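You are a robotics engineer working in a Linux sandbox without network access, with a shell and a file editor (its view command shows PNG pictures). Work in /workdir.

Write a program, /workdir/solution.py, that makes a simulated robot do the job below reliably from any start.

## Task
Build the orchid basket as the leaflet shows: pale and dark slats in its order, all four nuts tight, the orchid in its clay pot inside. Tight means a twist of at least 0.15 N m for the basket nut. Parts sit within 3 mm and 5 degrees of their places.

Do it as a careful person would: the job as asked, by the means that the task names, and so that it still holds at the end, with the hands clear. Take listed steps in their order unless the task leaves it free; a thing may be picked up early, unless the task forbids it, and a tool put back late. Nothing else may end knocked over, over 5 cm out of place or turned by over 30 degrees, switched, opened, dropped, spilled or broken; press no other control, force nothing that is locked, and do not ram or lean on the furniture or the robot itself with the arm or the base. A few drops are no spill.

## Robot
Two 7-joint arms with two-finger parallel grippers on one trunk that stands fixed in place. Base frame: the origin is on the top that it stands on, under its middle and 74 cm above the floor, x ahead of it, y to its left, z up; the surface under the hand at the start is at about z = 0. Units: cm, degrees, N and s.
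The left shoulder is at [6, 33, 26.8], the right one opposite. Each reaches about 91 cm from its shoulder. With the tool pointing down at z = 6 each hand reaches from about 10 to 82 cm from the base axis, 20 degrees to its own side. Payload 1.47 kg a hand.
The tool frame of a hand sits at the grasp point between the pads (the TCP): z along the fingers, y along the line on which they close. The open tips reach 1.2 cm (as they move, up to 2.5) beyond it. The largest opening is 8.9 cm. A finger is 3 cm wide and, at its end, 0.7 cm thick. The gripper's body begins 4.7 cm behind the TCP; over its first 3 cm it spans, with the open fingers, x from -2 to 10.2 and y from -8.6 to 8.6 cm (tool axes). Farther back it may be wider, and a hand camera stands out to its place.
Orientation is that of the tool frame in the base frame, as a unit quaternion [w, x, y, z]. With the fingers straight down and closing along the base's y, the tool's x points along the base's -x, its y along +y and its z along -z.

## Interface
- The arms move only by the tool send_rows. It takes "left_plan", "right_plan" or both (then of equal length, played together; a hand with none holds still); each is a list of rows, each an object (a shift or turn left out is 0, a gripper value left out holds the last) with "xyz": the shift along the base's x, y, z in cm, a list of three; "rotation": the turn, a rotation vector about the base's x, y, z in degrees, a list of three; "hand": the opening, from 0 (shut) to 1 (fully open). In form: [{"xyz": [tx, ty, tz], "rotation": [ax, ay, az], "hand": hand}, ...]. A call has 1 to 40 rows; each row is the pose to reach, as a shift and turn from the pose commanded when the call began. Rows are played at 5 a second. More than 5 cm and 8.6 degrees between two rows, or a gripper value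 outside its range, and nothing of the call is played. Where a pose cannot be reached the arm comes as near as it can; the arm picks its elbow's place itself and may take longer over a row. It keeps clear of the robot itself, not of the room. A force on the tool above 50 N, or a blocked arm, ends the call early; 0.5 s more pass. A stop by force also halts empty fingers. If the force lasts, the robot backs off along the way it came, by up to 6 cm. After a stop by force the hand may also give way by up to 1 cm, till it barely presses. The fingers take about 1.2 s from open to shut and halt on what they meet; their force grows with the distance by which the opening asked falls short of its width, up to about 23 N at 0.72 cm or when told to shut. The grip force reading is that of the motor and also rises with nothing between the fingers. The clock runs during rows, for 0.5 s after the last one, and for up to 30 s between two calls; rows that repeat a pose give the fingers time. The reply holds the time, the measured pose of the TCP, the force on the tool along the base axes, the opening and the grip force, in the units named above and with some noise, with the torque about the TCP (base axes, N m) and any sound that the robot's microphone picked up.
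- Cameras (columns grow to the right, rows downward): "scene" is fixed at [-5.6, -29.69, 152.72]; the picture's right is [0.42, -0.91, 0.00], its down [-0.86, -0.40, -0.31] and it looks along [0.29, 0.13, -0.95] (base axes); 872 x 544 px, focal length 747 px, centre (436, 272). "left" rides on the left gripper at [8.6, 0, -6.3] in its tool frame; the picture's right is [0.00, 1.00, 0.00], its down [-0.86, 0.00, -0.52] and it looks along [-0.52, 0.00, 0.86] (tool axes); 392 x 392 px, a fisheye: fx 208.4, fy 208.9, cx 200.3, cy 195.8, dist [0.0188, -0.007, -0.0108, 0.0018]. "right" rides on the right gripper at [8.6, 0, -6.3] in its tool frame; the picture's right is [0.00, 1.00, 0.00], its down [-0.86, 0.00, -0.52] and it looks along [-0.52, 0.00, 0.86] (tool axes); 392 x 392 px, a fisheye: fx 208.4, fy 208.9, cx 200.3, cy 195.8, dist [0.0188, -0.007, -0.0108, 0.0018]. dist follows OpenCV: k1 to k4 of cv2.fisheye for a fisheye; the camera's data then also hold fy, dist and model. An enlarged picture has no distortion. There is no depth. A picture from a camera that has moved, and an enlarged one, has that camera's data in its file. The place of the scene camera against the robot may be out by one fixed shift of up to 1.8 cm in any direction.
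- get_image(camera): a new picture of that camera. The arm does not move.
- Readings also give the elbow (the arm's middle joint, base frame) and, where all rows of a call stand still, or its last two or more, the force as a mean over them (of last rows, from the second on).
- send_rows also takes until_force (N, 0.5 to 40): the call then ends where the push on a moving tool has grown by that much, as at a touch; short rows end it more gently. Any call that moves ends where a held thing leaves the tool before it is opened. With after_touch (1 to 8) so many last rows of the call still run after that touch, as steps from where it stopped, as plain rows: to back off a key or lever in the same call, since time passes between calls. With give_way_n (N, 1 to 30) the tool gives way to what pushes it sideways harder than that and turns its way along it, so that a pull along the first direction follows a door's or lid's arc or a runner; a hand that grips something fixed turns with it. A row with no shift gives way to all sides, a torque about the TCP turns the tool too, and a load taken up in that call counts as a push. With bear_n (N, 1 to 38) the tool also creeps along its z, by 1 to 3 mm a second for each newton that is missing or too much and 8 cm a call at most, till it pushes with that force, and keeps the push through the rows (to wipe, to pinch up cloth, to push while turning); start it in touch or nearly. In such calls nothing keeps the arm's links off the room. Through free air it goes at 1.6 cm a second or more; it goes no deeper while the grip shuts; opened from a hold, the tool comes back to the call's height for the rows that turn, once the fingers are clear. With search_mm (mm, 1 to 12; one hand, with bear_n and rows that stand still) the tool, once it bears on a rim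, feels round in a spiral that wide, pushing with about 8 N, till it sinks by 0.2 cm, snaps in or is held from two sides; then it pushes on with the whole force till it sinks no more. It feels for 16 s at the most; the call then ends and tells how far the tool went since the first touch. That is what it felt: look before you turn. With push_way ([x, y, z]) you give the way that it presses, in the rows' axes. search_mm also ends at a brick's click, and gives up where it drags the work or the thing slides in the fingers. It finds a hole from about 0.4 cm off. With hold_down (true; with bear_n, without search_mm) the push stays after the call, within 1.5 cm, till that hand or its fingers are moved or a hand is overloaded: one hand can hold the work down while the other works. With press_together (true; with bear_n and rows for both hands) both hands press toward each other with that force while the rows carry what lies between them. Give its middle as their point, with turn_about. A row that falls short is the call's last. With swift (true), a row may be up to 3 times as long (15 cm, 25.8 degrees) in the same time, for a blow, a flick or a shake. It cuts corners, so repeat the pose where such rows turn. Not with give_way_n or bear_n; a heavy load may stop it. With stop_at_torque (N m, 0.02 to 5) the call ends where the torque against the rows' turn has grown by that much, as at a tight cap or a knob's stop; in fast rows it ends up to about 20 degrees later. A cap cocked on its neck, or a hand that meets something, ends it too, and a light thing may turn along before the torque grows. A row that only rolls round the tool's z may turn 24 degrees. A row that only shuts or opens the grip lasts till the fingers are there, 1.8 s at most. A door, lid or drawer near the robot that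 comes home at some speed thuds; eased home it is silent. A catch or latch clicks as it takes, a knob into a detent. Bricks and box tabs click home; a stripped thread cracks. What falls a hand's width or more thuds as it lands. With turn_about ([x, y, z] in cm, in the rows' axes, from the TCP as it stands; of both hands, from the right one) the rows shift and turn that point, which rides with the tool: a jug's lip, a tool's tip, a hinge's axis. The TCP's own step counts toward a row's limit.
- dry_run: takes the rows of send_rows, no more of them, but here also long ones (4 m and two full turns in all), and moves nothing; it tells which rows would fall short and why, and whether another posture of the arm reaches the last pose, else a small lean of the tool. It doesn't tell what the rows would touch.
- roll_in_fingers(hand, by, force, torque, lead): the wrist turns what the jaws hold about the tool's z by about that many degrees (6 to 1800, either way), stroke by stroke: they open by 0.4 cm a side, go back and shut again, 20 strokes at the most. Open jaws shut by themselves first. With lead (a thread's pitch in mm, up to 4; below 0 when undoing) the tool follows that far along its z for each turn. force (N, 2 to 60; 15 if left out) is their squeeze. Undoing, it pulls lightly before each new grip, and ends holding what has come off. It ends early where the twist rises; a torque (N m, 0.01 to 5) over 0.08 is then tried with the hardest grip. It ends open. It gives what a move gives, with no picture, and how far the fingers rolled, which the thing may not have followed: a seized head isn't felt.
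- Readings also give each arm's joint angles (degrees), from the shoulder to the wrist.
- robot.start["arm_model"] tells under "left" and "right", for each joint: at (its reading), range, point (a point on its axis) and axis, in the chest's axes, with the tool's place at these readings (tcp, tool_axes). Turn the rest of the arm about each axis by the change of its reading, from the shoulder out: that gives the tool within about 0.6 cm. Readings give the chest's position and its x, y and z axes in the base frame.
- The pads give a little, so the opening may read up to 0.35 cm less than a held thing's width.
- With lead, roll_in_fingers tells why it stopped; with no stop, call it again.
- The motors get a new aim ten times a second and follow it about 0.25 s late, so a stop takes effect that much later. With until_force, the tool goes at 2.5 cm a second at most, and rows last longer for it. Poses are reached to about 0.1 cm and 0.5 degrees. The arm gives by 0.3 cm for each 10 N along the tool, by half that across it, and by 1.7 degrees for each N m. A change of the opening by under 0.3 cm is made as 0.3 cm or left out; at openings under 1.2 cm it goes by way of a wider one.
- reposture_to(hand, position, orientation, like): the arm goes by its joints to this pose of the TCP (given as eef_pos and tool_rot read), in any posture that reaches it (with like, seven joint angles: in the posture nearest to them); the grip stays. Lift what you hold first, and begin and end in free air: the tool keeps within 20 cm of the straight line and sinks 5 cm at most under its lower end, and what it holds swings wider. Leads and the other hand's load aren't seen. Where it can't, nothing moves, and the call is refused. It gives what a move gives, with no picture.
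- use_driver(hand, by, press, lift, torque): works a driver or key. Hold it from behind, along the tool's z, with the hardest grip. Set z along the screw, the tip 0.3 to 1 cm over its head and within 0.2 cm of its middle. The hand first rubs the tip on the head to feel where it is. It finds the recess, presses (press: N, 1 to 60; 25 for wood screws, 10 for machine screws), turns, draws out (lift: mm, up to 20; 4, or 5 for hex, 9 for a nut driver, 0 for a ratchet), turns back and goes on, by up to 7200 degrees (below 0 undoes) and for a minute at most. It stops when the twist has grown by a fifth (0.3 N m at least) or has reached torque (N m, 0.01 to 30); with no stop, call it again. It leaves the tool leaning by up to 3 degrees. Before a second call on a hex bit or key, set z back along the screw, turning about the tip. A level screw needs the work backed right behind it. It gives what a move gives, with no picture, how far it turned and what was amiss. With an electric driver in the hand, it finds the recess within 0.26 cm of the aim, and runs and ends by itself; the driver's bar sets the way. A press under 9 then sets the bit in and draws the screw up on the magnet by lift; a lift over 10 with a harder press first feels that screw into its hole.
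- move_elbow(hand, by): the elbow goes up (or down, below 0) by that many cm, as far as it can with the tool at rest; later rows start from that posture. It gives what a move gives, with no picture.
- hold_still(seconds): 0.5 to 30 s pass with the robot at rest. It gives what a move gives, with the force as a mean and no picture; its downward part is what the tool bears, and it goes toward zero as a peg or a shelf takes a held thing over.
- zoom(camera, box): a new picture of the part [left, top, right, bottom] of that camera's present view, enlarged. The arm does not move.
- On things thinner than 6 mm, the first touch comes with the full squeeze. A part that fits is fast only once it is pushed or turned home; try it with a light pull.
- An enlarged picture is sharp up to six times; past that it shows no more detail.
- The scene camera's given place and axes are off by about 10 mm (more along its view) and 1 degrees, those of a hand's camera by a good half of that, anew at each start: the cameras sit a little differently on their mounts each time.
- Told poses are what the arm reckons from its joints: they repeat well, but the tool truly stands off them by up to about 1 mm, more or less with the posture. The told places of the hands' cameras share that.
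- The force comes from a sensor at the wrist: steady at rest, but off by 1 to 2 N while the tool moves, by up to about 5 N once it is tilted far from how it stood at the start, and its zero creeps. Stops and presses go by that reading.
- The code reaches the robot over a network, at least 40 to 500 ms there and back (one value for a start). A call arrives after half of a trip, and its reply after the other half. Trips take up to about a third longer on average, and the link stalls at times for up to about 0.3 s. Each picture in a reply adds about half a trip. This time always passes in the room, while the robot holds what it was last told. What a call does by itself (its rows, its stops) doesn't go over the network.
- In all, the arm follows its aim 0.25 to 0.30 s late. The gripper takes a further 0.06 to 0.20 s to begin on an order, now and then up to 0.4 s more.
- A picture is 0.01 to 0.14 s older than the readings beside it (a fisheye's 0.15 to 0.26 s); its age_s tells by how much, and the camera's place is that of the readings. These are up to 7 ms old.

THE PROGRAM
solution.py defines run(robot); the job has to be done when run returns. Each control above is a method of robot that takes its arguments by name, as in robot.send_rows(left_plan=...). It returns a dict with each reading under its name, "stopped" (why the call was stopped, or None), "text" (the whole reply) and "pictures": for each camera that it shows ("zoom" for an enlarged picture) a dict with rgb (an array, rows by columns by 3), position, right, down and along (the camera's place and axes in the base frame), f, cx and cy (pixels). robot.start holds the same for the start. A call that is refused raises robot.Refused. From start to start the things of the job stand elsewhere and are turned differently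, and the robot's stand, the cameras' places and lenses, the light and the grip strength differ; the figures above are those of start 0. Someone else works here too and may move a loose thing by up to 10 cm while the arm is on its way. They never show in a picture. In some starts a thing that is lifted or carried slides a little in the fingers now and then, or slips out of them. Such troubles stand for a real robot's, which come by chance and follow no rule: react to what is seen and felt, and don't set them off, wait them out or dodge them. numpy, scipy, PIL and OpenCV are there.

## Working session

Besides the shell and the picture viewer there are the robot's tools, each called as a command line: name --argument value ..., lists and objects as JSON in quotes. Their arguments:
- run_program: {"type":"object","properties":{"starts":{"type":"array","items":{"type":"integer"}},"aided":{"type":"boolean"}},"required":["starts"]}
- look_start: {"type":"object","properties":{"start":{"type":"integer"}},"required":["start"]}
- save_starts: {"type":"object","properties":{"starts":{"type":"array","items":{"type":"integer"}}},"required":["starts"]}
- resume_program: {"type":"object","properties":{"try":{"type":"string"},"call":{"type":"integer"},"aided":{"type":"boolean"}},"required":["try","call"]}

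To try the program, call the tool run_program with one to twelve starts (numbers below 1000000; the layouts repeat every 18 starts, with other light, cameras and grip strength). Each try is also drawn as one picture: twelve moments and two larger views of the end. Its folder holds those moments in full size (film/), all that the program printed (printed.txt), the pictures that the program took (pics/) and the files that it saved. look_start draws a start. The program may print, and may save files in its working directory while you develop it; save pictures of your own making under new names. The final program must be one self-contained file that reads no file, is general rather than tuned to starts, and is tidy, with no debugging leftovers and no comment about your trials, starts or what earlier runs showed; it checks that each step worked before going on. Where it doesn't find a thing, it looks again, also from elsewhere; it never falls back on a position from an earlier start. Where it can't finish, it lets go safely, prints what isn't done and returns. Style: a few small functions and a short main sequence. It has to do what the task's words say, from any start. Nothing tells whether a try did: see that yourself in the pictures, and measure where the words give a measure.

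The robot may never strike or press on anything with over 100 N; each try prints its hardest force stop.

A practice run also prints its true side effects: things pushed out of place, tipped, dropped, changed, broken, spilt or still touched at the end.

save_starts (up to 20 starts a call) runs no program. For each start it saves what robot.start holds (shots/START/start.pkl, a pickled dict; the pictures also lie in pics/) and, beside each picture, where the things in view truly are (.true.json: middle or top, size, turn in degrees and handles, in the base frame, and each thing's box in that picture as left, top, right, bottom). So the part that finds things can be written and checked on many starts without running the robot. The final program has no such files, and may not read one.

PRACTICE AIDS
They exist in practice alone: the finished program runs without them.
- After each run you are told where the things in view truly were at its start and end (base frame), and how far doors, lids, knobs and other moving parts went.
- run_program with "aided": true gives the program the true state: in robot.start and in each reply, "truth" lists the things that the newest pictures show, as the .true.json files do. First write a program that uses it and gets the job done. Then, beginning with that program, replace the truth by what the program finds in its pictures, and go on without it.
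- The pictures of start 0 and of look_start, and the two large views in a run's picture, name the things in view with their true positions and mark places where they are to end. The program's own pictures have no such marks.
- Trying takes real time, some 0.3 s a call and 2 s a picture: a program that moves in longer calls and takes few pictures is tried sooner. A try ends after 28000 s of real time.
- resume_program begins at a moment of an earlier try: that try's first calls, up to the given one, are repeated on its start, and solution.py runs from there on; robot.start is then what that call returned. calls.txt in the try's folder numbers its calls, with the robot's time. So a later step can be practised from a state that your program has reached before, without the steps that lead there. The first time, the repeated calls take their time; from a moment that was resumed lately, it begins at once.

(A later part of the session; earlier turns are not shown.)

```bash
cd /workdir && wc -l src/* dev.py exp5.py && cat src/a_head.py src/b_view.py src/c_find.py
```

```text
   80 src/a_head.py
   58 src/b_view.py
   96 src/c_find.py
   95 src/d_fit.py
  126 src/e_arm.py
   32 dev.py
   36 exp5.py
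  523 total
"""Builds the orchid basket: pot, seven layers of slats, four nuts, orchid.

Only the hand cameras are used. Lengths are in cm, angles in degrees, all in the base frame.
"""
from dataclasses import dataclass

import cv2
import numpy as np
from scipy.optimize import least_squares
from scipy.spatial.transform import Rotation

# The kit.
LAYERS = ("pale", "pale", "dark", "dark", "pale", "pale", "dark")
SLAT_LENGTH, SLAT_WIDTH, SLAT_HEIGHT, SLAT_HOLE = 15.6, 2.0, 1.2, 0.39
FLOOR_HALF, FLOOR_TOP = 8.0, 1.7
ROD_OFFSET, ROD_TOP, ROD_RADIUS = 6.0, 11.4, 0.3
STACK_TOP = FLOOR_TOP + len(LAYERS) * SLAT_HEIGHT
POT_RADIUS, POT_HEIGHT = 2.9, 7.5
NUT_RADIUS, NUT_HEIGHT, NUT_HOLE = 1.2, 1.8, 0.3
STAND_RADIUS, STAND_TOP = 3.6, 0.5
ORCHID_HEIGHT = 20.5
UP = np.array([0.0, 0.0, 1.0])


class Failed(Exception):
    """A step can't be finished."""


# ---------------------------------------------------------------- geometry

def wrap(angle, period=360.0):
    return (angle + period / 2) % period - period / 2


def heading(yaw):
    turn = np.radians(yaw)
    return np.stack([np.cos(turn), np.sin(turn), 0 * turn], -1)


def bearing(vector):
    return np.degrees(np.arctan2(vector[1], vector[0]))


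def gap(a, b):
    """Distance on the table between two places."""
    return np.linalg.norm(np.asarray(a)[..., :2] - np.asarray(b)[..., :2], axis=-1)


def at_height(place, z):
    return np.array([place[0], place[1], z], float)


def ramp(value, low, high):
    return np.clip((value - low) / (high - low), 0, 1)


def grid(middle, half_x, half_y, step, z, yaw=0.0):
    """Level grid of points round a place; its rows follow the heading."""
    along = np.arange(-round(half_x / step), round(half_x / step) + 1)[:, None, None] * step
    across = np.arange(-round(half_y / step), round(half_y / step) + 1)[None, :, None] * step
    return at_height(middle, z) + along * heading(yaw) + across * heading(yaw + 90)


@dataclass(eq=False)
class Thing:
    kind: str
    place: np.ndarray
    yaw: float = 0.0
    score: float = 1.0

    def point(self, along, across, z):
        return at_height(self.place, z) + along * heading(self.yaw) + across * heading(self.yaw + 90)

    def local(self, points):
        shift = np.asarray(points)[..., :2] - self.place[:2]
        return shift @ heading(self.yaw)[:2], shift @ heading(self.yaw + 90)[:2]

    def box(self, half, top):
        return np.array([self.point(a, b, z) for a in (-half, half) for b in (-half, half) for z in (0, top)])


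# ---------------------------------------------------------------- cameras

class View:
    """A picture with its camera; mount corrects the camera's told place and axes."""

    def __init__(self, picture, mount):
        told = Rotation.from_matrix(np.array([picture[k] for k in ("right", "down", "along")]).T)
        self.picture = picture
        self.rgb = picture["rgb"].astype(np.float32)
        self.axes = (told * Rotation.from_rotvec(mount[3:], degrees=True)).as_matrix()
        self.eye = picture["position"] + told.apply(mount[:3])
        self.focal = np.array([picture["f"], picture.get("fy", picture["f"])])
        self.centre = np.array([picture["cx"], picture["cy"]])
        self.dist = picture.get("dist")

    def pixel(self, points):
        local = (np.asarray(points) - self.eye) @ self.axes
        side, depth = local[..., :2], local[..., 2:]
        if self.dist is None:
            return side / np.maximum(depth, 1e-3) * self.focal + self.centre
        radius = np.linalg.norm(side, axis=-1, keepdims=True) + 1e-9
        angle = np.minimum(np.arctan2(radius, depth), 1.4)
        bent = angle * np.polyval([*self.dist[::-1], 1.0], angle ** 2)
        return side / radius * bent * self.focal + self.centre

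    def sample(self, points, image=None):
        """The picture, or a map made from it, at a 2-D array of points in the room."""
        where = np.clip(self.pixel(points), -9, 9999).astype(np.float32)
        return cv2.remap(self.rgb if image is None else image, where[..., 0], where[..., 1], cv2.INTER_LINEAR)

    def shadow(self, points, z):
        """Where points appear when they are taken to lie at height z."""
        rays = np.asarray(points) - self.eye
        return self.eye + rays * (z - self.eye[2]) / np.minimum(rays[..., 2:], -1.0)


def colour_classes(rgb):
    """Soft maps of the materials, from colours relative to the green table's."""
    log = np.log(cv2.GaussianBlur(rgb, (0, 0), 0.7) + 8)
    red, blue, light = log[..., 0] - log[..., 1], log[..., 2] - log[..., 1], log[..., 1]
    green = (red < -0.07) & (blue < -0.03) & (blue > -0.35) & (light > 3.8)
    if green.sum() < 500:
        raise Failed("the table is not in view")
    red, blue, light = (channel - np.median(channel[green]) for channel in (red, blue, light))
    warm = ramp(red, 0.12, 0.24)
    return {
        "table": ramp(red, 0.16, 0.08) * ramp(abs(blue), 0.25, 0.12) * ramp(light, -1.1, -0.7),
        "wood": ramp(red, 0.22, 0.32),
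        "pale": warm * ramp(blue, -0.02, -0.1) * ramp(light, -0.15, 0.05) * ramp(red, 0.52, 0.42),
        "dark": warm * ramp(blue, -0.14, -0.06) * ramp(light, 0.1, -0.05),
        "clay": ramp(red, 0.56, 0.68) * ramp(blue, 0.1, 0.0),
        "brass": ramp(red, 0.06, 0.14) * np.maximum(ramp(blue, -0.25, -0.45), ramp(light, 0.35, 0.5)),
        "black": ramp(light, -0.35, -0.6) * ramp(red, 0.33, 0.23) * ramp(blue, 0.02, 0.1),
        "flower": ramp(red, 0.35, 0.55) * ramp(blue, 0.35, 0.55),
        "paper": ramp(red, 0.1, 0.16) * ramp(red, 0.34, 0.26) * ramp(blue, -0.12, -0.04) * ramp(light, -0.1, 0.05),
    }


# ---------------------------------------------------------------- finding things

class Plan:
    """Material maps of one hand picture, seen from straight above."""

    STEP = 0.25

    def __init__(self, view, reach=32.0):
        self.view = view
        self.reach = reach
        self.middle = view.eye + 8 * heading(bearing(view.axes[:, 2]))
        rows, columns = np.indices(view.rgb.shape[:2])
        seen = np.hypot(columns - view.centre[0], rows - view.centre[1]) < 1.0 * view.focal[0]
        seen &= rows < view.centre[1] + 0.14 * view.focal[1]
        self.classes = {name: (image * seen).astype(np.float32) for name, image in colour_classes(view.rgb).items()}
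        self.classes["seen"] = seen.astype(np.float32)
        self.hidden = []

    def points(self, z):
        return grid(self.middle, self.reach, self.reach, self.STEP, z)

    def map(self, name, z):
        image = self.view.sample(self.points(z), self.classes[name])
        for corners in self.hidden:
            cells = (self.view.shadow(corners, z)[:, 1::-1] - self.middle[1::-1] + self.reach) / self.STEP
            cv2.fillConvexPoly(image, cv2.convexHull(np.round(cells).astype(np.int32)), 0)
        return image

    def mean(self, image, along, across, yaw=0.0):
        """Mean of a map over a turned rectangle, given by its two ranges, round each cell."""
        offsets = grid((0, 0), 10, 10, self.STEP, 0)
        u, v = Thing("", np.zeros(2), yaw).local(offsets)
        weight = np.ones(u.shape)
        for value, (low, high) in ((u, along), (v, across)):
            weight *= ramp(np.minimum(value - low, high - value), -self.STEP / 2, self.STEP / 2)
        return cv2.filter2D(image, -1, (weight / weight.sum()).astype(np.float32), borderType=cv2.BORDER_CONSTANT)

    def ring(self, image, inner, outer):
        radius = gap(grid((0, 0), outer, outer, self.STEP, 0), (0, 0))
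        weight = ((radius >= inner) & (radius <= outer)).astype(np.float32)
        return cv2.filter2D(image, -1, weight / weight.sum(), borderType=cv2.BORDER_CONSTANT)

    def peaks(self, kind, score, least, apart, yaws=None):
        points, found = self.points(0), []
        score = np.where(points[..., 0] > 5, score, 0)
        while score.max() > least:
            cell = np.unravel_index(score.argmax(), score.shape)
            found.append(Thing(kind, points[cell], 0.0 if yaws is None else yaws[cell], score[cell]))
            along, across = found[-1].local(points)
            score[(abs(along) < apart[0]) & (abs(across) < apart[1])] = 0
        return found

    def best_turn(self, kind, score_at, yaws, least, apart):
        scores = np.array([score_at(yaw) for yaw in yaws])
        return self.peaks(kind, scores.max(0), least, apart, yaws[scores.argmax(0)])

    def slats(self, kind):
        own, table = self.map(kind, 0.9), self.map("table", 0.9)

        def score_at(yaw):
            halves = [self.mean(own, along, (-0.7, 0.7), yaw) for along in ((-7.5, 0), (0, 7.5))]
            flanks = [self.mean(table, (-7.5, 7.5), across, yaw) for across in ((-2.3, -1.5), (1.5, 2.3))]
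            ends = [self.mean(own, along, (-0.7, 0.7), yaw) for along in ((-9.5, -8), (8, 9.5))]
            return np.minimum(*halves) * (0.4 + 0.3 * sum(flanks)) * (1 - 0.3 * sum(ends))

        return self.best_turn(kind, score_at, np.arange(0.0, 180, 4), 0.62, (9, 1.8))

    def nuts(self):
        score = self.ring(self.map("brass", 1.4), 0.4, 1.0) * self.ring(self.map("table", 1.4), 1.9, 2.6)
        return self.peaks("nut", score, 0.5, (2, 2))

    def pots(self):
        rim, foot = self.map("clay", POT_HEIGHT), self.map("clay", 0.0)
        score = self.ring(rim, 0, 2.7) * self.ring(foot, 0, 2.0) * (1 - self.ring(rim, 3.1, 4.0)) ** 0.5
        return self.peaks("pot", score, 0.55, (6, 6))[:1]

    def floors(self):
        wood, table = self.map("wood", FLOOR_TOP), self.map("table", FLOOR_TOP)

        def score_at(yaw):
            sides = [self.mean(table, (8.2, 9.8), (-6, 6), yaw + turn) for turn in (0, 90, 180, 270)]
            return self.mean(wood, (-7, 7), (-7, 7), yaw) ** 3 * sum(sides) / 4

        return self.best_turn("floor", score_at, np.arange(0.0, 90, 5), 0.45, (16, 16))[:1]

    def orchids(self):
        stand = self.ring(self.map("black", STAND_TOP), 2.4, 3.4) * self.ring(self.map("table", STAND_TOP), 3.9, 4.9)
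        for orchid in self.peaks("orchid", stand, 0.25, (7, 7)):
            yaws = np.arange(0.0, 360, 1)
            spike = at_height(orchid.place, 0) + heading(yaws)[:, None] * FLOWERS[:, :1] + FLOWERS[:, 1:] * UP
            match = self.view.sample(spike, cv2.GaussianBlur(self.classes["flower"], (0, 0), 3)).mean(1)
            if match.max() > 0.15:
                return [Thing("orchid", orchid.place, yaws[match.argmax()], orchid.score)]
        return []
FLOWERS=np.array([[3,17.],[6,18.5],[9,19.]])
```

```bash
cd /workdir && cat src/d_fit.py src/e_arm.py dev.py exp5.py
```

```text
# ---------------------------------------------------------------- measuring things

def find_edges(view, points, outward, reach):
    """The first clear change of colour along each outward direction, and how strong it is."""
    steps = np.linspace(-reach, reach, 41)
    profiles = view.sample(points[:, None] + outward[:, None] * steps[:, None])
    slope = np.linalg.norm(np.gradient(cv2.GaussianBlur(profiles, (9, 1), 1.6), axis=1), axis=2)
    inner = slope[:, 1:-1]
    peak = (inner >= slope[:, :-2]) & (inner > slope[:, 2:]) & (inner > 0.6 * inner.max(1, keepdims=True))
    rows, at = np.arange(len(points)), peak.argmax(1) + 1
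    before, top, after = (slope[rows, at + k] for k in (-1, 0, 1))
    nudge = np.clip(0.5 * (before - after) / (before - 2 * top + after - 1e-6), -0.5, 0.5)
    shift = steps[at] + nudge * (steps[1] - steps[0])
    return points + outward * shift[:, None], top * peak.any(1)


def fit_outline(view, outline, start, spread, reaches):
    """Fits outline(values) -> (points, outward directions) to the picture's edges.

    Returns the values and the share of the outline that lies on an edge.
    """
    values = start = np.array(start, float)
    for reach in reaches:
        points, outward = outline(values)
        edges, strength = find_edges(view, points, outward, reach)
        seen = view.pixel(edges)
        normal = (view.pixel(edges + 0.01 * np.cross(UP, outward)) - seen)[:, ::-1] * [1, -1]
        normal /= ((view.pixel(edges + outward * 0.01) - seen) * normal).sum(1, keepdims=True) / 0.01
        weight = np.minimum(strength / (np.median(strength) + 1e-6), 1)

        def misses(trial):
            return ((view.pixel(outline(trial)[0]) - seen) * normal).sum(1)

        values = least_squares(lambda trial: np.r_[misses(trial) * weight / (0.12 * reach), (trial - start) / spread],
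                               values, loss="cauchy", x_scale=spread).x
    return values, np.mean((abs(misses(values)) < 0.07) & (weight > 0.3))


def fit_circle(view, middle, radius, reaches, hole=False):
    """The middle of a level circle, and the share of it that was seen."""
    spokes = heading(np.arange(0.0, 360, 12))

    def outline(values):
        return at_height(values, middle[2]) + values[2] * spokes, -spokes if hole else spokes

    values, share = fit_outline(view, outline, [*middle[:2], radius], [1, 1, 0.02], reaches)
    return at_height(values, middle[2]), share


def find_hole(view, near, radius, search):
    """The middle of a dark hole in a lighter level face, or None."""
    step = 0.05
    points = grid(near, search + 1, search + 1, step, near[2])
    light = cv2.GaussianBlur(view.sample(points)[..., 0], (0, 0), 0.25 * radius / step)
    round_it = np.round(heading(np.arange(0.0, 360, 45))[:, :2] * (radius + 0.28) / step).astype(int)
    face = np.min([np.roll(light, shift, (0, 1)) for shift in round_it], axis=0)
    depth = (face - cv2.GaussianBlur(light, (0, 0), 0.3 * radius / step)) / (face + 20) * (gap(points, near) < search)
    if depth.max() < 0.12:
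        return None
    middle, share = fit_circle(view, points[np.unravel_index(depth.argmax(), depth.shape)], radius, (0.25, 0.2), True)
    return middle if share > 0.6 else None


def slat_holes(view, slat):
    return [find_hole(view, slat.point(along, 0, SLAT_HEIGHT), SLAT_HOLE, 0.8) for along in (-ROD_OFFSET, ROD_OFFSET)]


def fit_mount(views):
    """How a hand camera really sits, from the slats' holes as seen from several poses."""
    marks, sightings = [], []
    for number, view in enumerate(views):
        plan = Plan(view, 22.0)
        for slat in plan.slats("pale") + plan.slats("dark"):
            for hole in slat_holes(view, slat):
                if hole is None or gap(hole, view.eye) > 1.3 * view.eye[2]:
                    continue
                known = [k for k, mark in enumerate(marks) if gap(mark, hole) < 2.0]
                marks += [] if known else [hole]
                sightings.append((number, known[0] if known else len(marks) - 1, *view.pixel(hole)))
    if len(sightings) - len(marks) < 10:
        return None
    sightings = np.array(sightings)
    numbers, which = sightings[:, :2].T.astype(int)

    def misses(values):
        places = np.c_[values[6:].reshape(-1, 2), np.full(len(marks), SLAT_HEIGHT)]
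        pixels = np.array([View(view.picture, values[:6]).pixel(places) for view in views])
        return np.r_[(pixels[numbers, which] - sightings[:, 2:]).ravel() / 0.4, values[:6]]

    start = np.r_[np.zeros(6), np.array(marks)[:, :2].ravel()]
    fit = least_squares(misses, least_squares(misses, start, loss="soft_l1").x, loss="cauchy")
    note("mount", fit.x[:6], len(sightings), len(marks), np.median(abs(fit.fun)) * 0.4)
    return fit.x[:6] if np.median(abs(fit.fun)) < 1.2 else None


# ---------------------------------------------------------------- arms

def pointing_down(yaw, lean=0.0):
    """Tool axes with the camera toward yaw; a lean swings the fingertips toward the camera's side."""
    return Rotation.from_euler("ZXY", [yaw, 180, lean], degrees=True)


@dataclass
class Pose:
    place: np.ndarray
    yaw: float
    lean: float = 0.0

    @property
    def turn(self):
        return pointing_down(self.yaw, self.lean)

    def at(self, z):
        return Pose(at_height(self.place, z), self.yaw, self.lean)


class Arm:
    def __init__(self, robot, side, readings):
        self.robot, self.side, self.readings = robot, side, readings
        self.outward = 1 if side == "left" else -1
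        self.shoulder = np.array(robot.start["arm_model"][side]["point"][0]) + robot.start["chest position"]
        self.mount = np.zeros(6)

    def read(self, name):
        return np.array(self.readings[f"{self.side}_{name}"])

    def call(self, control, **arguments):
        reply = getattr(self.robot, control)(**arguments)
        self.readings.update(reply)
        return reply

    @property
    def turn(self):
        return Rotation.from_quat(np.roll(self.read("tool_rot"), -1))

    @property
    def pose(self):
        yaw = bearing(self.turn.apply([0, 1, 0])) + 90
        return Pose(self.read("eef_pos"), yaw, (pointing_down(yaw).inv() * self.turn).as_rotvec(degrees=True)[1])

    @property
    def width(self):
        return float(self.read("grip_width"))

    def twist(self, pose):
        """How far the wrist is turned from having the camera on the far side of the hand."""
        return wrap(pose.yaw - bearing(pose.place - self.shoulder))

    def reaches(self, pose):
        wrist = pose.place - pose.turn.apply([0, 0, 25.0])
        return 18.5 < gap(wrist, self.shoulder) < 65.5 and abs(self.twist(pose)) < 150

    def play(self, poses, opening=None, **options):
        """Plays poses as rows. False if a force or a block stopped them."""
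        while poses:
            here, turn, rows = self.pose, self.turn, []
            for pose in poses[:40]:
                rotation = (pose.turn * turn.inv()).as_rotvec(degrees=True)
                if np.linalg.norm(rotation) > 150:
                    break
                rows.append({"xyz": (pose.place - here.place).tolist(), "rotation": rotation.tolist()})
            if opening is not None:
                rows[0]["hand"] = opening / FULL_OPENING
            if self.call("send_rows", **{f"{self.side}_plan": rows}, **options)["stopped"]:
                return False
            poses = poses[len(rows):]
        return True

    def swing(self, goal, opening=None):
        """A quick move through free air, round the shoulder."""
        here = self.pose
        wrist = self.outward * self.read("joint angles")[6]
        start, end = (np.array([gap(pose.place, self.shoulder), bearing(pose.place - self.shoulder),
                                pose.place[2], self.twist(pose), pose.lean]) for pose in (here, goal))
        start[3] = wrist + wrap(start[3] - wrist)
        way = end - start
        length = np.linalg.norm([way[0], np.radians(way[1]) * max(start[0], end[0]), way[2]])
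        count = int(max(length / 6, np.hypot(way[1] + way[3], way[4]) / 16)) + 2
        poses = []
        for share in np.arange(1, count + 1) / count:
            radius, azimuth, z, twist, lean = start + way * share ** 2 * (3 - 2 * share)
            poses.append(Pose(at_height(self.shoulder + radius * heading(azimuth), z), azimuth + twist, lean))
        return self.play(poses + [goal] * 2, opening, swift=True)

    def move(self, goal, step=4.0, rest=0, opening=None, **options):
        """A straight move."""
        here = self.pose
        shift, turn, lean = goal.place - here.place, wrap(goal.yaw - here.yaw), goal.lean - here.lean
        count = int(max(np.linalg.norm(shift) / step, np.hypot(turn, lean) / 8)) + 1
        poses = [Pose(here.place + shift * share, here.yaw + turn * share, here.lean + lean * share)
                 for share in np.arange(1, count + 1) / count]
        return self.play(poses + [goal] * rest, opening, **options)

    def settle(self, goal):
        """A straight move that is corrected until the readings agree."""
        for _ in range(4):
            if not self.move(goal, rest=2):
                return False
            if gap(self.pose.place, goal.place) < 0.05 and abs(wrap(self.pose.yaw - goal.yaw)) < 0.35:
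                break
        return True

    def lower(self, z, force=4.0, step=0.5):
        """Goes straight down to z or until something is touched; True if it was."""
        return not self.move(self.pose.at(z), step, until_force=force)

    def grip(self, opening):
        self.call("send_rows", **{f"{self.side}_plan": [{"hand": opening / FULL_OPENING}]})

    def look(self):
        self.call_view = self.robot.get_image(camera=self.side)["pictures"][self.side]
        return View(self.call_view, self.mount)

    def zoom(self, view, points):
        """An enlarged picture of points that lie in a view just taken."""
        pixels = view.pixel(points).reshape(-1, 2)
        middle, half = (pixels.max(0) + pixels.min(0)) / 2, max(np.ptp(pixels, axis=0).max() / 2, 30)
        box = np.clip([*(middle - half), *(middle + half)], 0, view.rgb.shape[0])
        return View(self.robot.zoom(camera=self.side, box=box.tolist())["pictures"]["zoom"], self.mount)
FULL_OPENING=8.9

# ---- dev harness
import pickle, time
np.set_printoptions(precision=2, suppress=True, linewidth=170)
LOG=[]; DEV={}
def note(*a):
    print('%4d'%DEV.get('t',0),*[('%.2f'%x if isinstance(x,(float,np.floating)) else x) for x in a])
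class Spy:
    def __init__(s,robot): s.robot=robot; s.start=robot.start; s.Refused=robot.Refused; s.n=0; s.last=dict(robot.start); DEV['spy']=s
    def __getattr__(s,name):
        def f(**kw):
            import inspect
            r=getattr(s.robot,name)(**kw); s.n+=1; s.last.update(r); DEV['t']=s.last['t']
            for k,p in r['pictures'].items():
                fr=inspect.stack(0); side=kw['camera']
                if side=='scene': continue
                arm=fr[1].frame.f_locals.get('self')
                q={a:b for a,b in p.items() if a!='rgb'}
                LOG.append(dict(q,file='%03d_%s.png'%(s.n,k),n=s.n,tag='/'.join(x.function for x in fr[2:4]),side=side,mount=getattr(arm,'mount',None),pos=s.last[side+'_eef_pos'],quat=s.last[side+'_tool_rot'],width=s.last[side+'_grip_width'],truth=r.get('truth'),dev=dict(DEV.get('info',{}))))
            if r['stopped'] and 'as much as was asked' not in r['stopped']: note('STOP',s.n,name,r['stopped'])
            return r
        return f
def save(): pickle.dump(LOG,open('log.pkl','wb'))
def show(a,tag=''):
    p=a.pose; note(tag,'#%d'%DEV['spy'].n,a.side,p.place,'yaw %.1f lean %.1f tw %.0f'%(p.yaw,p.lean,a.twist(p)),'el',a.read('elbow'),'F',a.read('force'),'w',a.width)
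def true(name,near):
    T=[t for t in DEV['spy'].last['truth']+DEV['spy'].start['truth'] if name in t['name']]
    t=min(T,key=lambda t:gap(t['centre'],near)); return Thing(name,np.array(t['centre']),t['yaw'])
def scene_zoom(robot,P,half):
    v=View(robot.start['pictures']['scene'],np.zeros(6)) if 'scene' in robot.start['pictures'] else View(robot.get_image(camera='scene')['pictures']['scene'],np.zeros(6))
    q=v.pixel(np.array(P,float)); h=half*v.focal[0]/((np.array(P)-v.eye)@v.axes[:,2])
    return robot.zoom(camera='scene',box=[q[0]-h*1.6,q[1]-h,q[0]+h*1.6,q[1]+h])
def nearest_yaw(a,c,y,period=180): az=bearing(c-a.shoulder); return az+wrap(y-az,period)
def run(robot):
    robot=Spy(robot)
    try: main(robot)
    finally: save()
def main(robot):
    rd=dict(robot.start); L,R=Arm(robot,'left',rd),Arm(robot,'right',rd)
    B=true('floor',(0,0)); park={L:Pose(np.array([36.,30,34]),-20),R:Pose(np.array([34.,-42,34]),0)}
    R.swing(park[R]); L.swing(park[L]); found=[]
    for a,c in((L,(30,12)),(R,(36,-48))):
        V=[]
        for tw,z,d in((-100,15,(0,0)),(0,19,(4,5)),(0,8,(0,0)),(0,15,(-3,-7)),(100,15,(0,0))):
            p=np.array([c[0]+d[0],c[1]+d[1],z],float); a.swing(Pose(p,bearing(p-a.shoulder)+tw)); V.append(a.look())
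        a.mount=fit_mount(V); a.move(a.pose.at(25)); a.swing(park[a]); P=Plan(a.look())
        found+=[t for t in P.slats('pale')+P.slats('dark') if t.place[1]*a.outward>-5*a.outward]
    note([(t.kind,t.place[:2]) for t in found])
    c=true('pot',(0,0)).place
    R.swing(Pose(at_height(c,25),-90),7.6); R.look(); R.move(R.pose.at(14),rest=2); R.look(); R.move(Pose(at_height(c,7.2),-90)); R.grip(0); R.move(R.pose.at(25))
    R.swing(Pose(at_height(B.place,25),-90)); R.look(); R.settle(Pose(at_height(B.place,11),-90)); R.look(); R.lower(8); R.grip(7.5); R.move(R.pose.at(25),rest=2); R.look()
    last=R
    for layer,kind in enumerate(LAYERS):
      for side in(-1,1):
        s=min([t for t in found if t.kind==kind],key=lambda t:gap(t.place,B.place)); found.remove(s)
        a=L if s.place[1]>-5 else R
        if a is not last: last.swing(park[last]); last=a
        y=nearest_yaw(a,s.place,s.yaw); a.swing(Pose(at_height(s.place,25),y),3.3); a.move(Pose(at_height(s.place,8.5),y),rest=2); v=a.look()
        s=min(Plan(v,16).slats(kind),key=lambda t:gap(t.place,s.place)); h=slat_holes(v,s); c=(h[0]+h[1])/2; y=nearest_yaw(a,c,bearing(h[1]-h[0]))
        t=true(kind,c); note(layer,side,a.side,'slat err',(c-t.place)[:2],wrap(y-t.yaw,180),gap(*h))
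        a.move(Pose(at_height(c,4.6),y)); a.lower(2.7); a.grip(0); a.move(a.pose.at(25))
        f=Thing('slot',B.place,B.yaw+90*(layer%2)); p=f.point(0,6*side,0); y=nearest_yaw(a,p,f.yaw)
        DEV['info']=dict(layer=layer,kind=kind,what='rods')
        a.swing(Pose(at_height(B.place,21)-3.5*heading(y),y)); v=a.look(); a.zoom(v,B.box(6.8,11.4)[1::2])
        DEV['info']['what']='hand'
        a.settle(Pose(at_height(p,14.8),y)); v=a.look(); a.zoom(v,[p+12.8*UP+k*heading(y) for k in(-8.5,8.6)])
        seat=2.7+FLOOR_TOP+1.2*layer; hit=a.lower(max(seat-.5,7.7)); show(a,'low %s %.1f'%(hit,seat)); a.grip(2.6); a.move(a.pose.at(21),rest=2); DEV['info']['what']='seated'; a.look(); DEV['info']={}; a.move(a.pose.at(25))
    last.swing(park[last]); scene_zoom(robot,[36,-13,6],10)
```

View /workdir/start0/pics/000_scene.png

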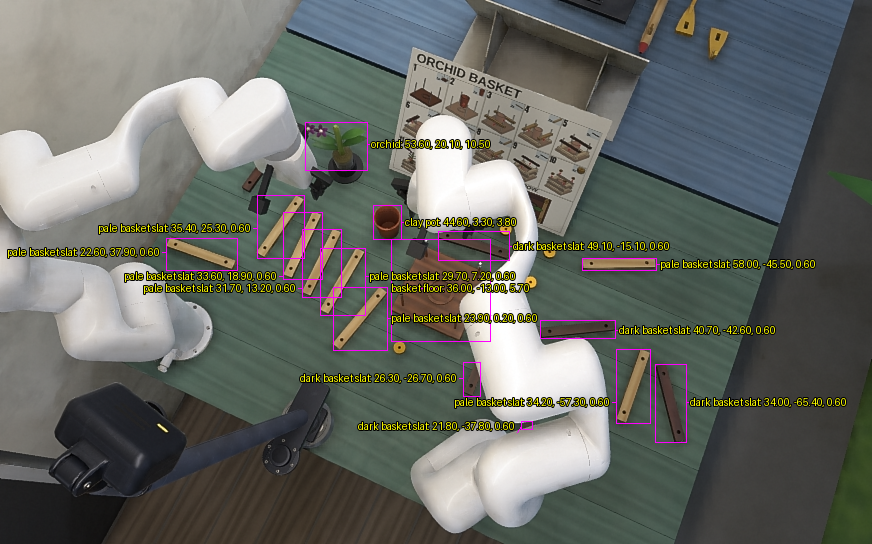

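```bash
cd /workdir && cat runs/009_start5/printed.txt | head -40; ls runs/009_start5/pics | grep png | tr '\n' ' '; cat tile.py; cat tr.py; python3 tile.py 3 1.3 runs/009_start5/pics/086_left.png $(ls runs/009_start5/pics/*.png | tail -7 | head -5)
```

```text
  21 mount [ 0.26 -0.3   0.41 -0.46  0.11 -0.23] 29 10 0.10
  46 mount [-0.24  0.25 -0.15 -0.2  -0.35 -0.23] 28 12 0.07
  56 [('pale', array([32.77, 39.54])), ('pale', array([31.02, 19.04])), ('pale', array([33.77, 11.54])), ('pale', array([21.27,  4.79])), ('pale', array([40.27, 26.54])), ('pale', array([30.27, -0.46])), ('dark', array([34.27, 31.54])), ('pale', array([ 32.94, -51.58])), ('pale', array([ 34.44, -62.33])), ('dark', array([ 44.19, -32.33])), ('dark', array([ 55.69, -53.83])), ('dark', array([ 33.19, -47.58])), ('dark', array([ 27.19, -42.08])), ('dark', array([ 23.69, -25.58]))]
  87 0 -1 left slat err [ 0.04 -0.04] 0.26 11.97
 103 low False 4.4 #61 left [ 30.07 -12.98   7.7 ] yaw -89.8 lean -0.2 tw -27 el [17.3 21.5 51.8] F [-0.4  0.1  0. ] w 2.00
 112 0 1 left slat err [0.1  0.01] -0.03 12.00
 127 low False 4.4 #79 left [ 42.02 -12.95   7.7 ] yaw -89.8 lean 0.1 tw -38 el [23.69 21.6  47.79] F [ 0.3 -0.1 -0.2] w 2.00
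Traceback (most recent call last):
  File "solution.py", line 491, in run
    try: main(robot)
         ~~~~^^^^^^^
  File "solution.py", line 514, in main
    s=min(Plan(v,16).slats(kind),key=lambda t:gap(t.place,s.place)); h=slat_holes(v,s); c=(h[0]+h[1])/2; y=nearest_yaw(a,c,bearing(h[1]-h[0]))
ValueError: min() iterable argument is empty
000_left.png 000_right.png 000_scene.png 007_left.png 010_left.png 012_left.png 014_left.png 017_left.png 021_left.png 024_right.png 026_right.png 029_right.png 031_right.png 033_right.png 038_right.png 041_right.png 043_right.png 049_right.png 053_right.png 058_right.png 063_left.png 071_left.png 072_zoom.png 074_left.png 075_zoom.png 080_left.png 085_left.png 092_left.png 093_zoom.png 096_left.png 097_zoom.png 102_left.png 106_left.png import sys,cv2,numpy as np
def tile(files,out,cols=3,scale=1.0,label=True):
    ims=[]
    for f in files:
        im=cv2.imread(f) if isinstance(f,str) else f
        if scale!=1: im=cv2.resize(im,None,fx=scale,fy=scale,interpolation=cv2.INTER_CUBIC if scale>1 else cv2.INTER_AREA)
        im=im.copy()
        if label and isinstance(f,str): cv2.putText(im,f.split('/')[-1][:-4],(3,12),0,0.4,(0,0,255),1)
        ims.append(im)
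    h=max(i.shape[0] for i in ims); w=max(i.shape[1] for i in ims)
    rows=(len(ims)+cols-1)//cols
    M=np.zeros((rows*h,cols*w,3),np.uint8)
    for k,i in enumerate(ims): M[k//cols*h:k//cols*h+i.shape[0],k%cols*w:k%cols*w+i.shape[1]]=i
    cv2.imwrite(out,M)
if __name__=='__main__':
    tile(sys.argv[3:],'v/t.png',int(sys.argv[1]),float(sys.argv[2]))
import json,numpy as np
def truth(i):
    out=[]
    for c in ('scene','left','right'):
        for t in json.load(open(f'shots/{i}/pics/000_{c}.true.json'))['things']:
            if not any(o['name']==t['name'] and o['centre']==t['centre'] for o in out): out.append(t)
    return out
if __name__=='__main__':
  for i in range(18):
    T=truth(i)
    print('---',i, {n:sum(t['name']==n for t in T) for n in set(t['name'] for t in T)})
    for t in T:
        if 'slat' not in t['name']: print('  ',{k:v for k,v in t.items() if k not in('box','tilt')})
    s=np.array([t['centre'][:2] for t in T if 'slat' in t['name']]); print('   slats',s.min(0),s.max(0))[ WARN:0@0.006] global loadsave.cpp:275 findDecoder imread_('runs/009_start5/pics/086_left.png'): can't open/read file: check file path/integrity
Traceback (most recent call last):
  File "/workdir/tile.py", line 16, in <module>
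    tile(sys.argv[3:],'v/t.png',int(sys.argv[1]),float(sys.argv[2]))
    ~~~~^^^^^^^^^^^^^^^^^^^^^^^^^^^^^^^^^^^^^^^^^^^^^^^^^^^^^^^^^^^^
  File "/workdir/tile.py", line 6, in tile
    if scale!=1: im=cv2.resize(im,None,fx=scale,fy=scale,interpolation=cv2.INTER_CUBIC if scale>1 else cv2.INTER_AREA)
                    ~~~~~~~~~~^^^^^^^^^^^^^^^^^^^^^^^^^^^^^^^^^^^^^^^^^^^^^^^^^^^^^^^^^^^^^^^^^^^^^^^^^^^^^^^^^^^^^^^^
cv2.error: OpenCV(4.12.0) /io/opencv/modules/imgproc/src/resize.cpp:4208: error: (-215:Assertion failed) !ssize.empty() in function 'resize'
```

View /workdir/v/t.png

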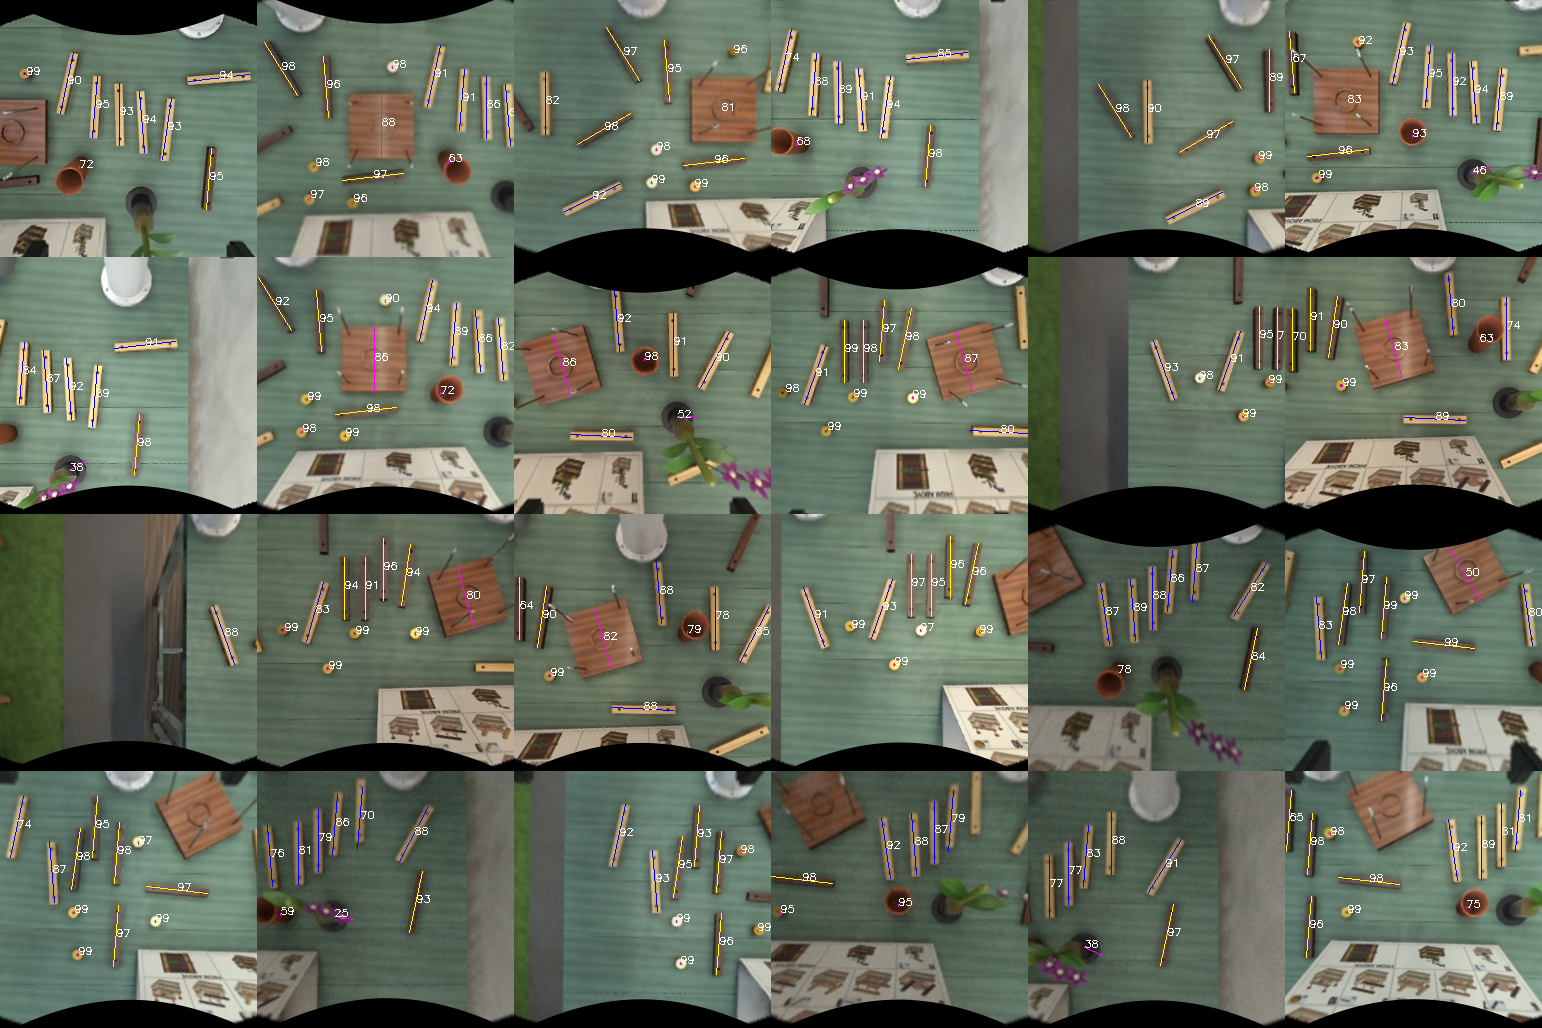

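```bash
cd /workdir && tail -32 runs/009_start5/calls.txt | cut -c1-200; python3 -c "
import pickle
L=pickle.load(open('runs/009_start5/log.pkl','rb'))
for l in L: print(l['file'],l['tag'],l['dev'])
"; python3 tile.py 4 1 $(ls runs/009_start5/pics/*.png | tail -12)
```

```text
55 97.1 s send_rows
56 97.3 s get_image
57 97.5 s zoom
58 99.2 s send_rows
59 99.4 s get_image
60 99.6 s zoom
61 103.4 s send_rows
62 104.5 s send_rows
63 106.3 s send_rows
64 106.5 s get_image
65 107.4 s send_rows
66 110.1 s send_rows
67 112.2 s send_rows
68 112.3 s get_image
69 114.1 s send_rows
70 115.6 s send_rows
71 117.1 s send_rows
72 118.9 s send_rows
73 121.4 s send_rows
74 121.5 s get_image
75 121.8 s zoom
76 123.5 s send_rows
77 123.7 s get_image
78 123.9 s zoom
79 127.6 s send_rows
80 128.7 s send_rows
81 130.6 s send_rows
82 130.8 s get_image
83 131.7 s send_rows
84 134.2 s send_rows
85 136.2 s send_rows
86 136.4 s get_image
006_left.png main/run {}
008_left.png main/run {}
010_left.png main/run {}
012_left.png main/run {}
014_left.png main/run {}
017_left.png main/run {}
019_right.png main/run {}
021_right.png main/run {}
023_right.png main/run {}
025_right.png main/run {}
027_right.png main/run {}
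030_right.png main/run {}
032_right.png main/run {}
034_right.png main/run {}
039_right.png main/run {}
042_right.png main/run {}
046_right.png main/run {}
050_left.png main/run {}
056_left.png main/run {'layer': 0, 'kind': 'pale', 'what': 'rods'}
057_zoom.png main/run {'layer': 0, 'kind': 'pale', 'what': 'rods'}
059_left.png main/run {'layer': 0, 'kind': 'pale', 'what': 'hand'}
060_zoom.png main/run {'layer': 0, 'kind': 'pale', 'what': 'hand'}
064_left.png main/run {'layer': 0, 'kind': 'pale', 'what': 'seated'}
068_left.png main/run {}
074_left.png main/run {'layer': 0, 'kind': 'pale', 'what': 'rods'}
075_zoom.png main/run {'layer': 0, 'kind': 'pale', 'what': 'rods'}
077_left.png main/run {'layer': 0, 'kind': 'pale', 'what': 'hand'}
078_zoom.png main/run {'layer': 0, 'kind': 'pale', 'what': 'hand'}
082_left.png main/run {'layer': 0, 'kind': 'pale', 'what': 'seated'}
086_left.png main/run {}
```

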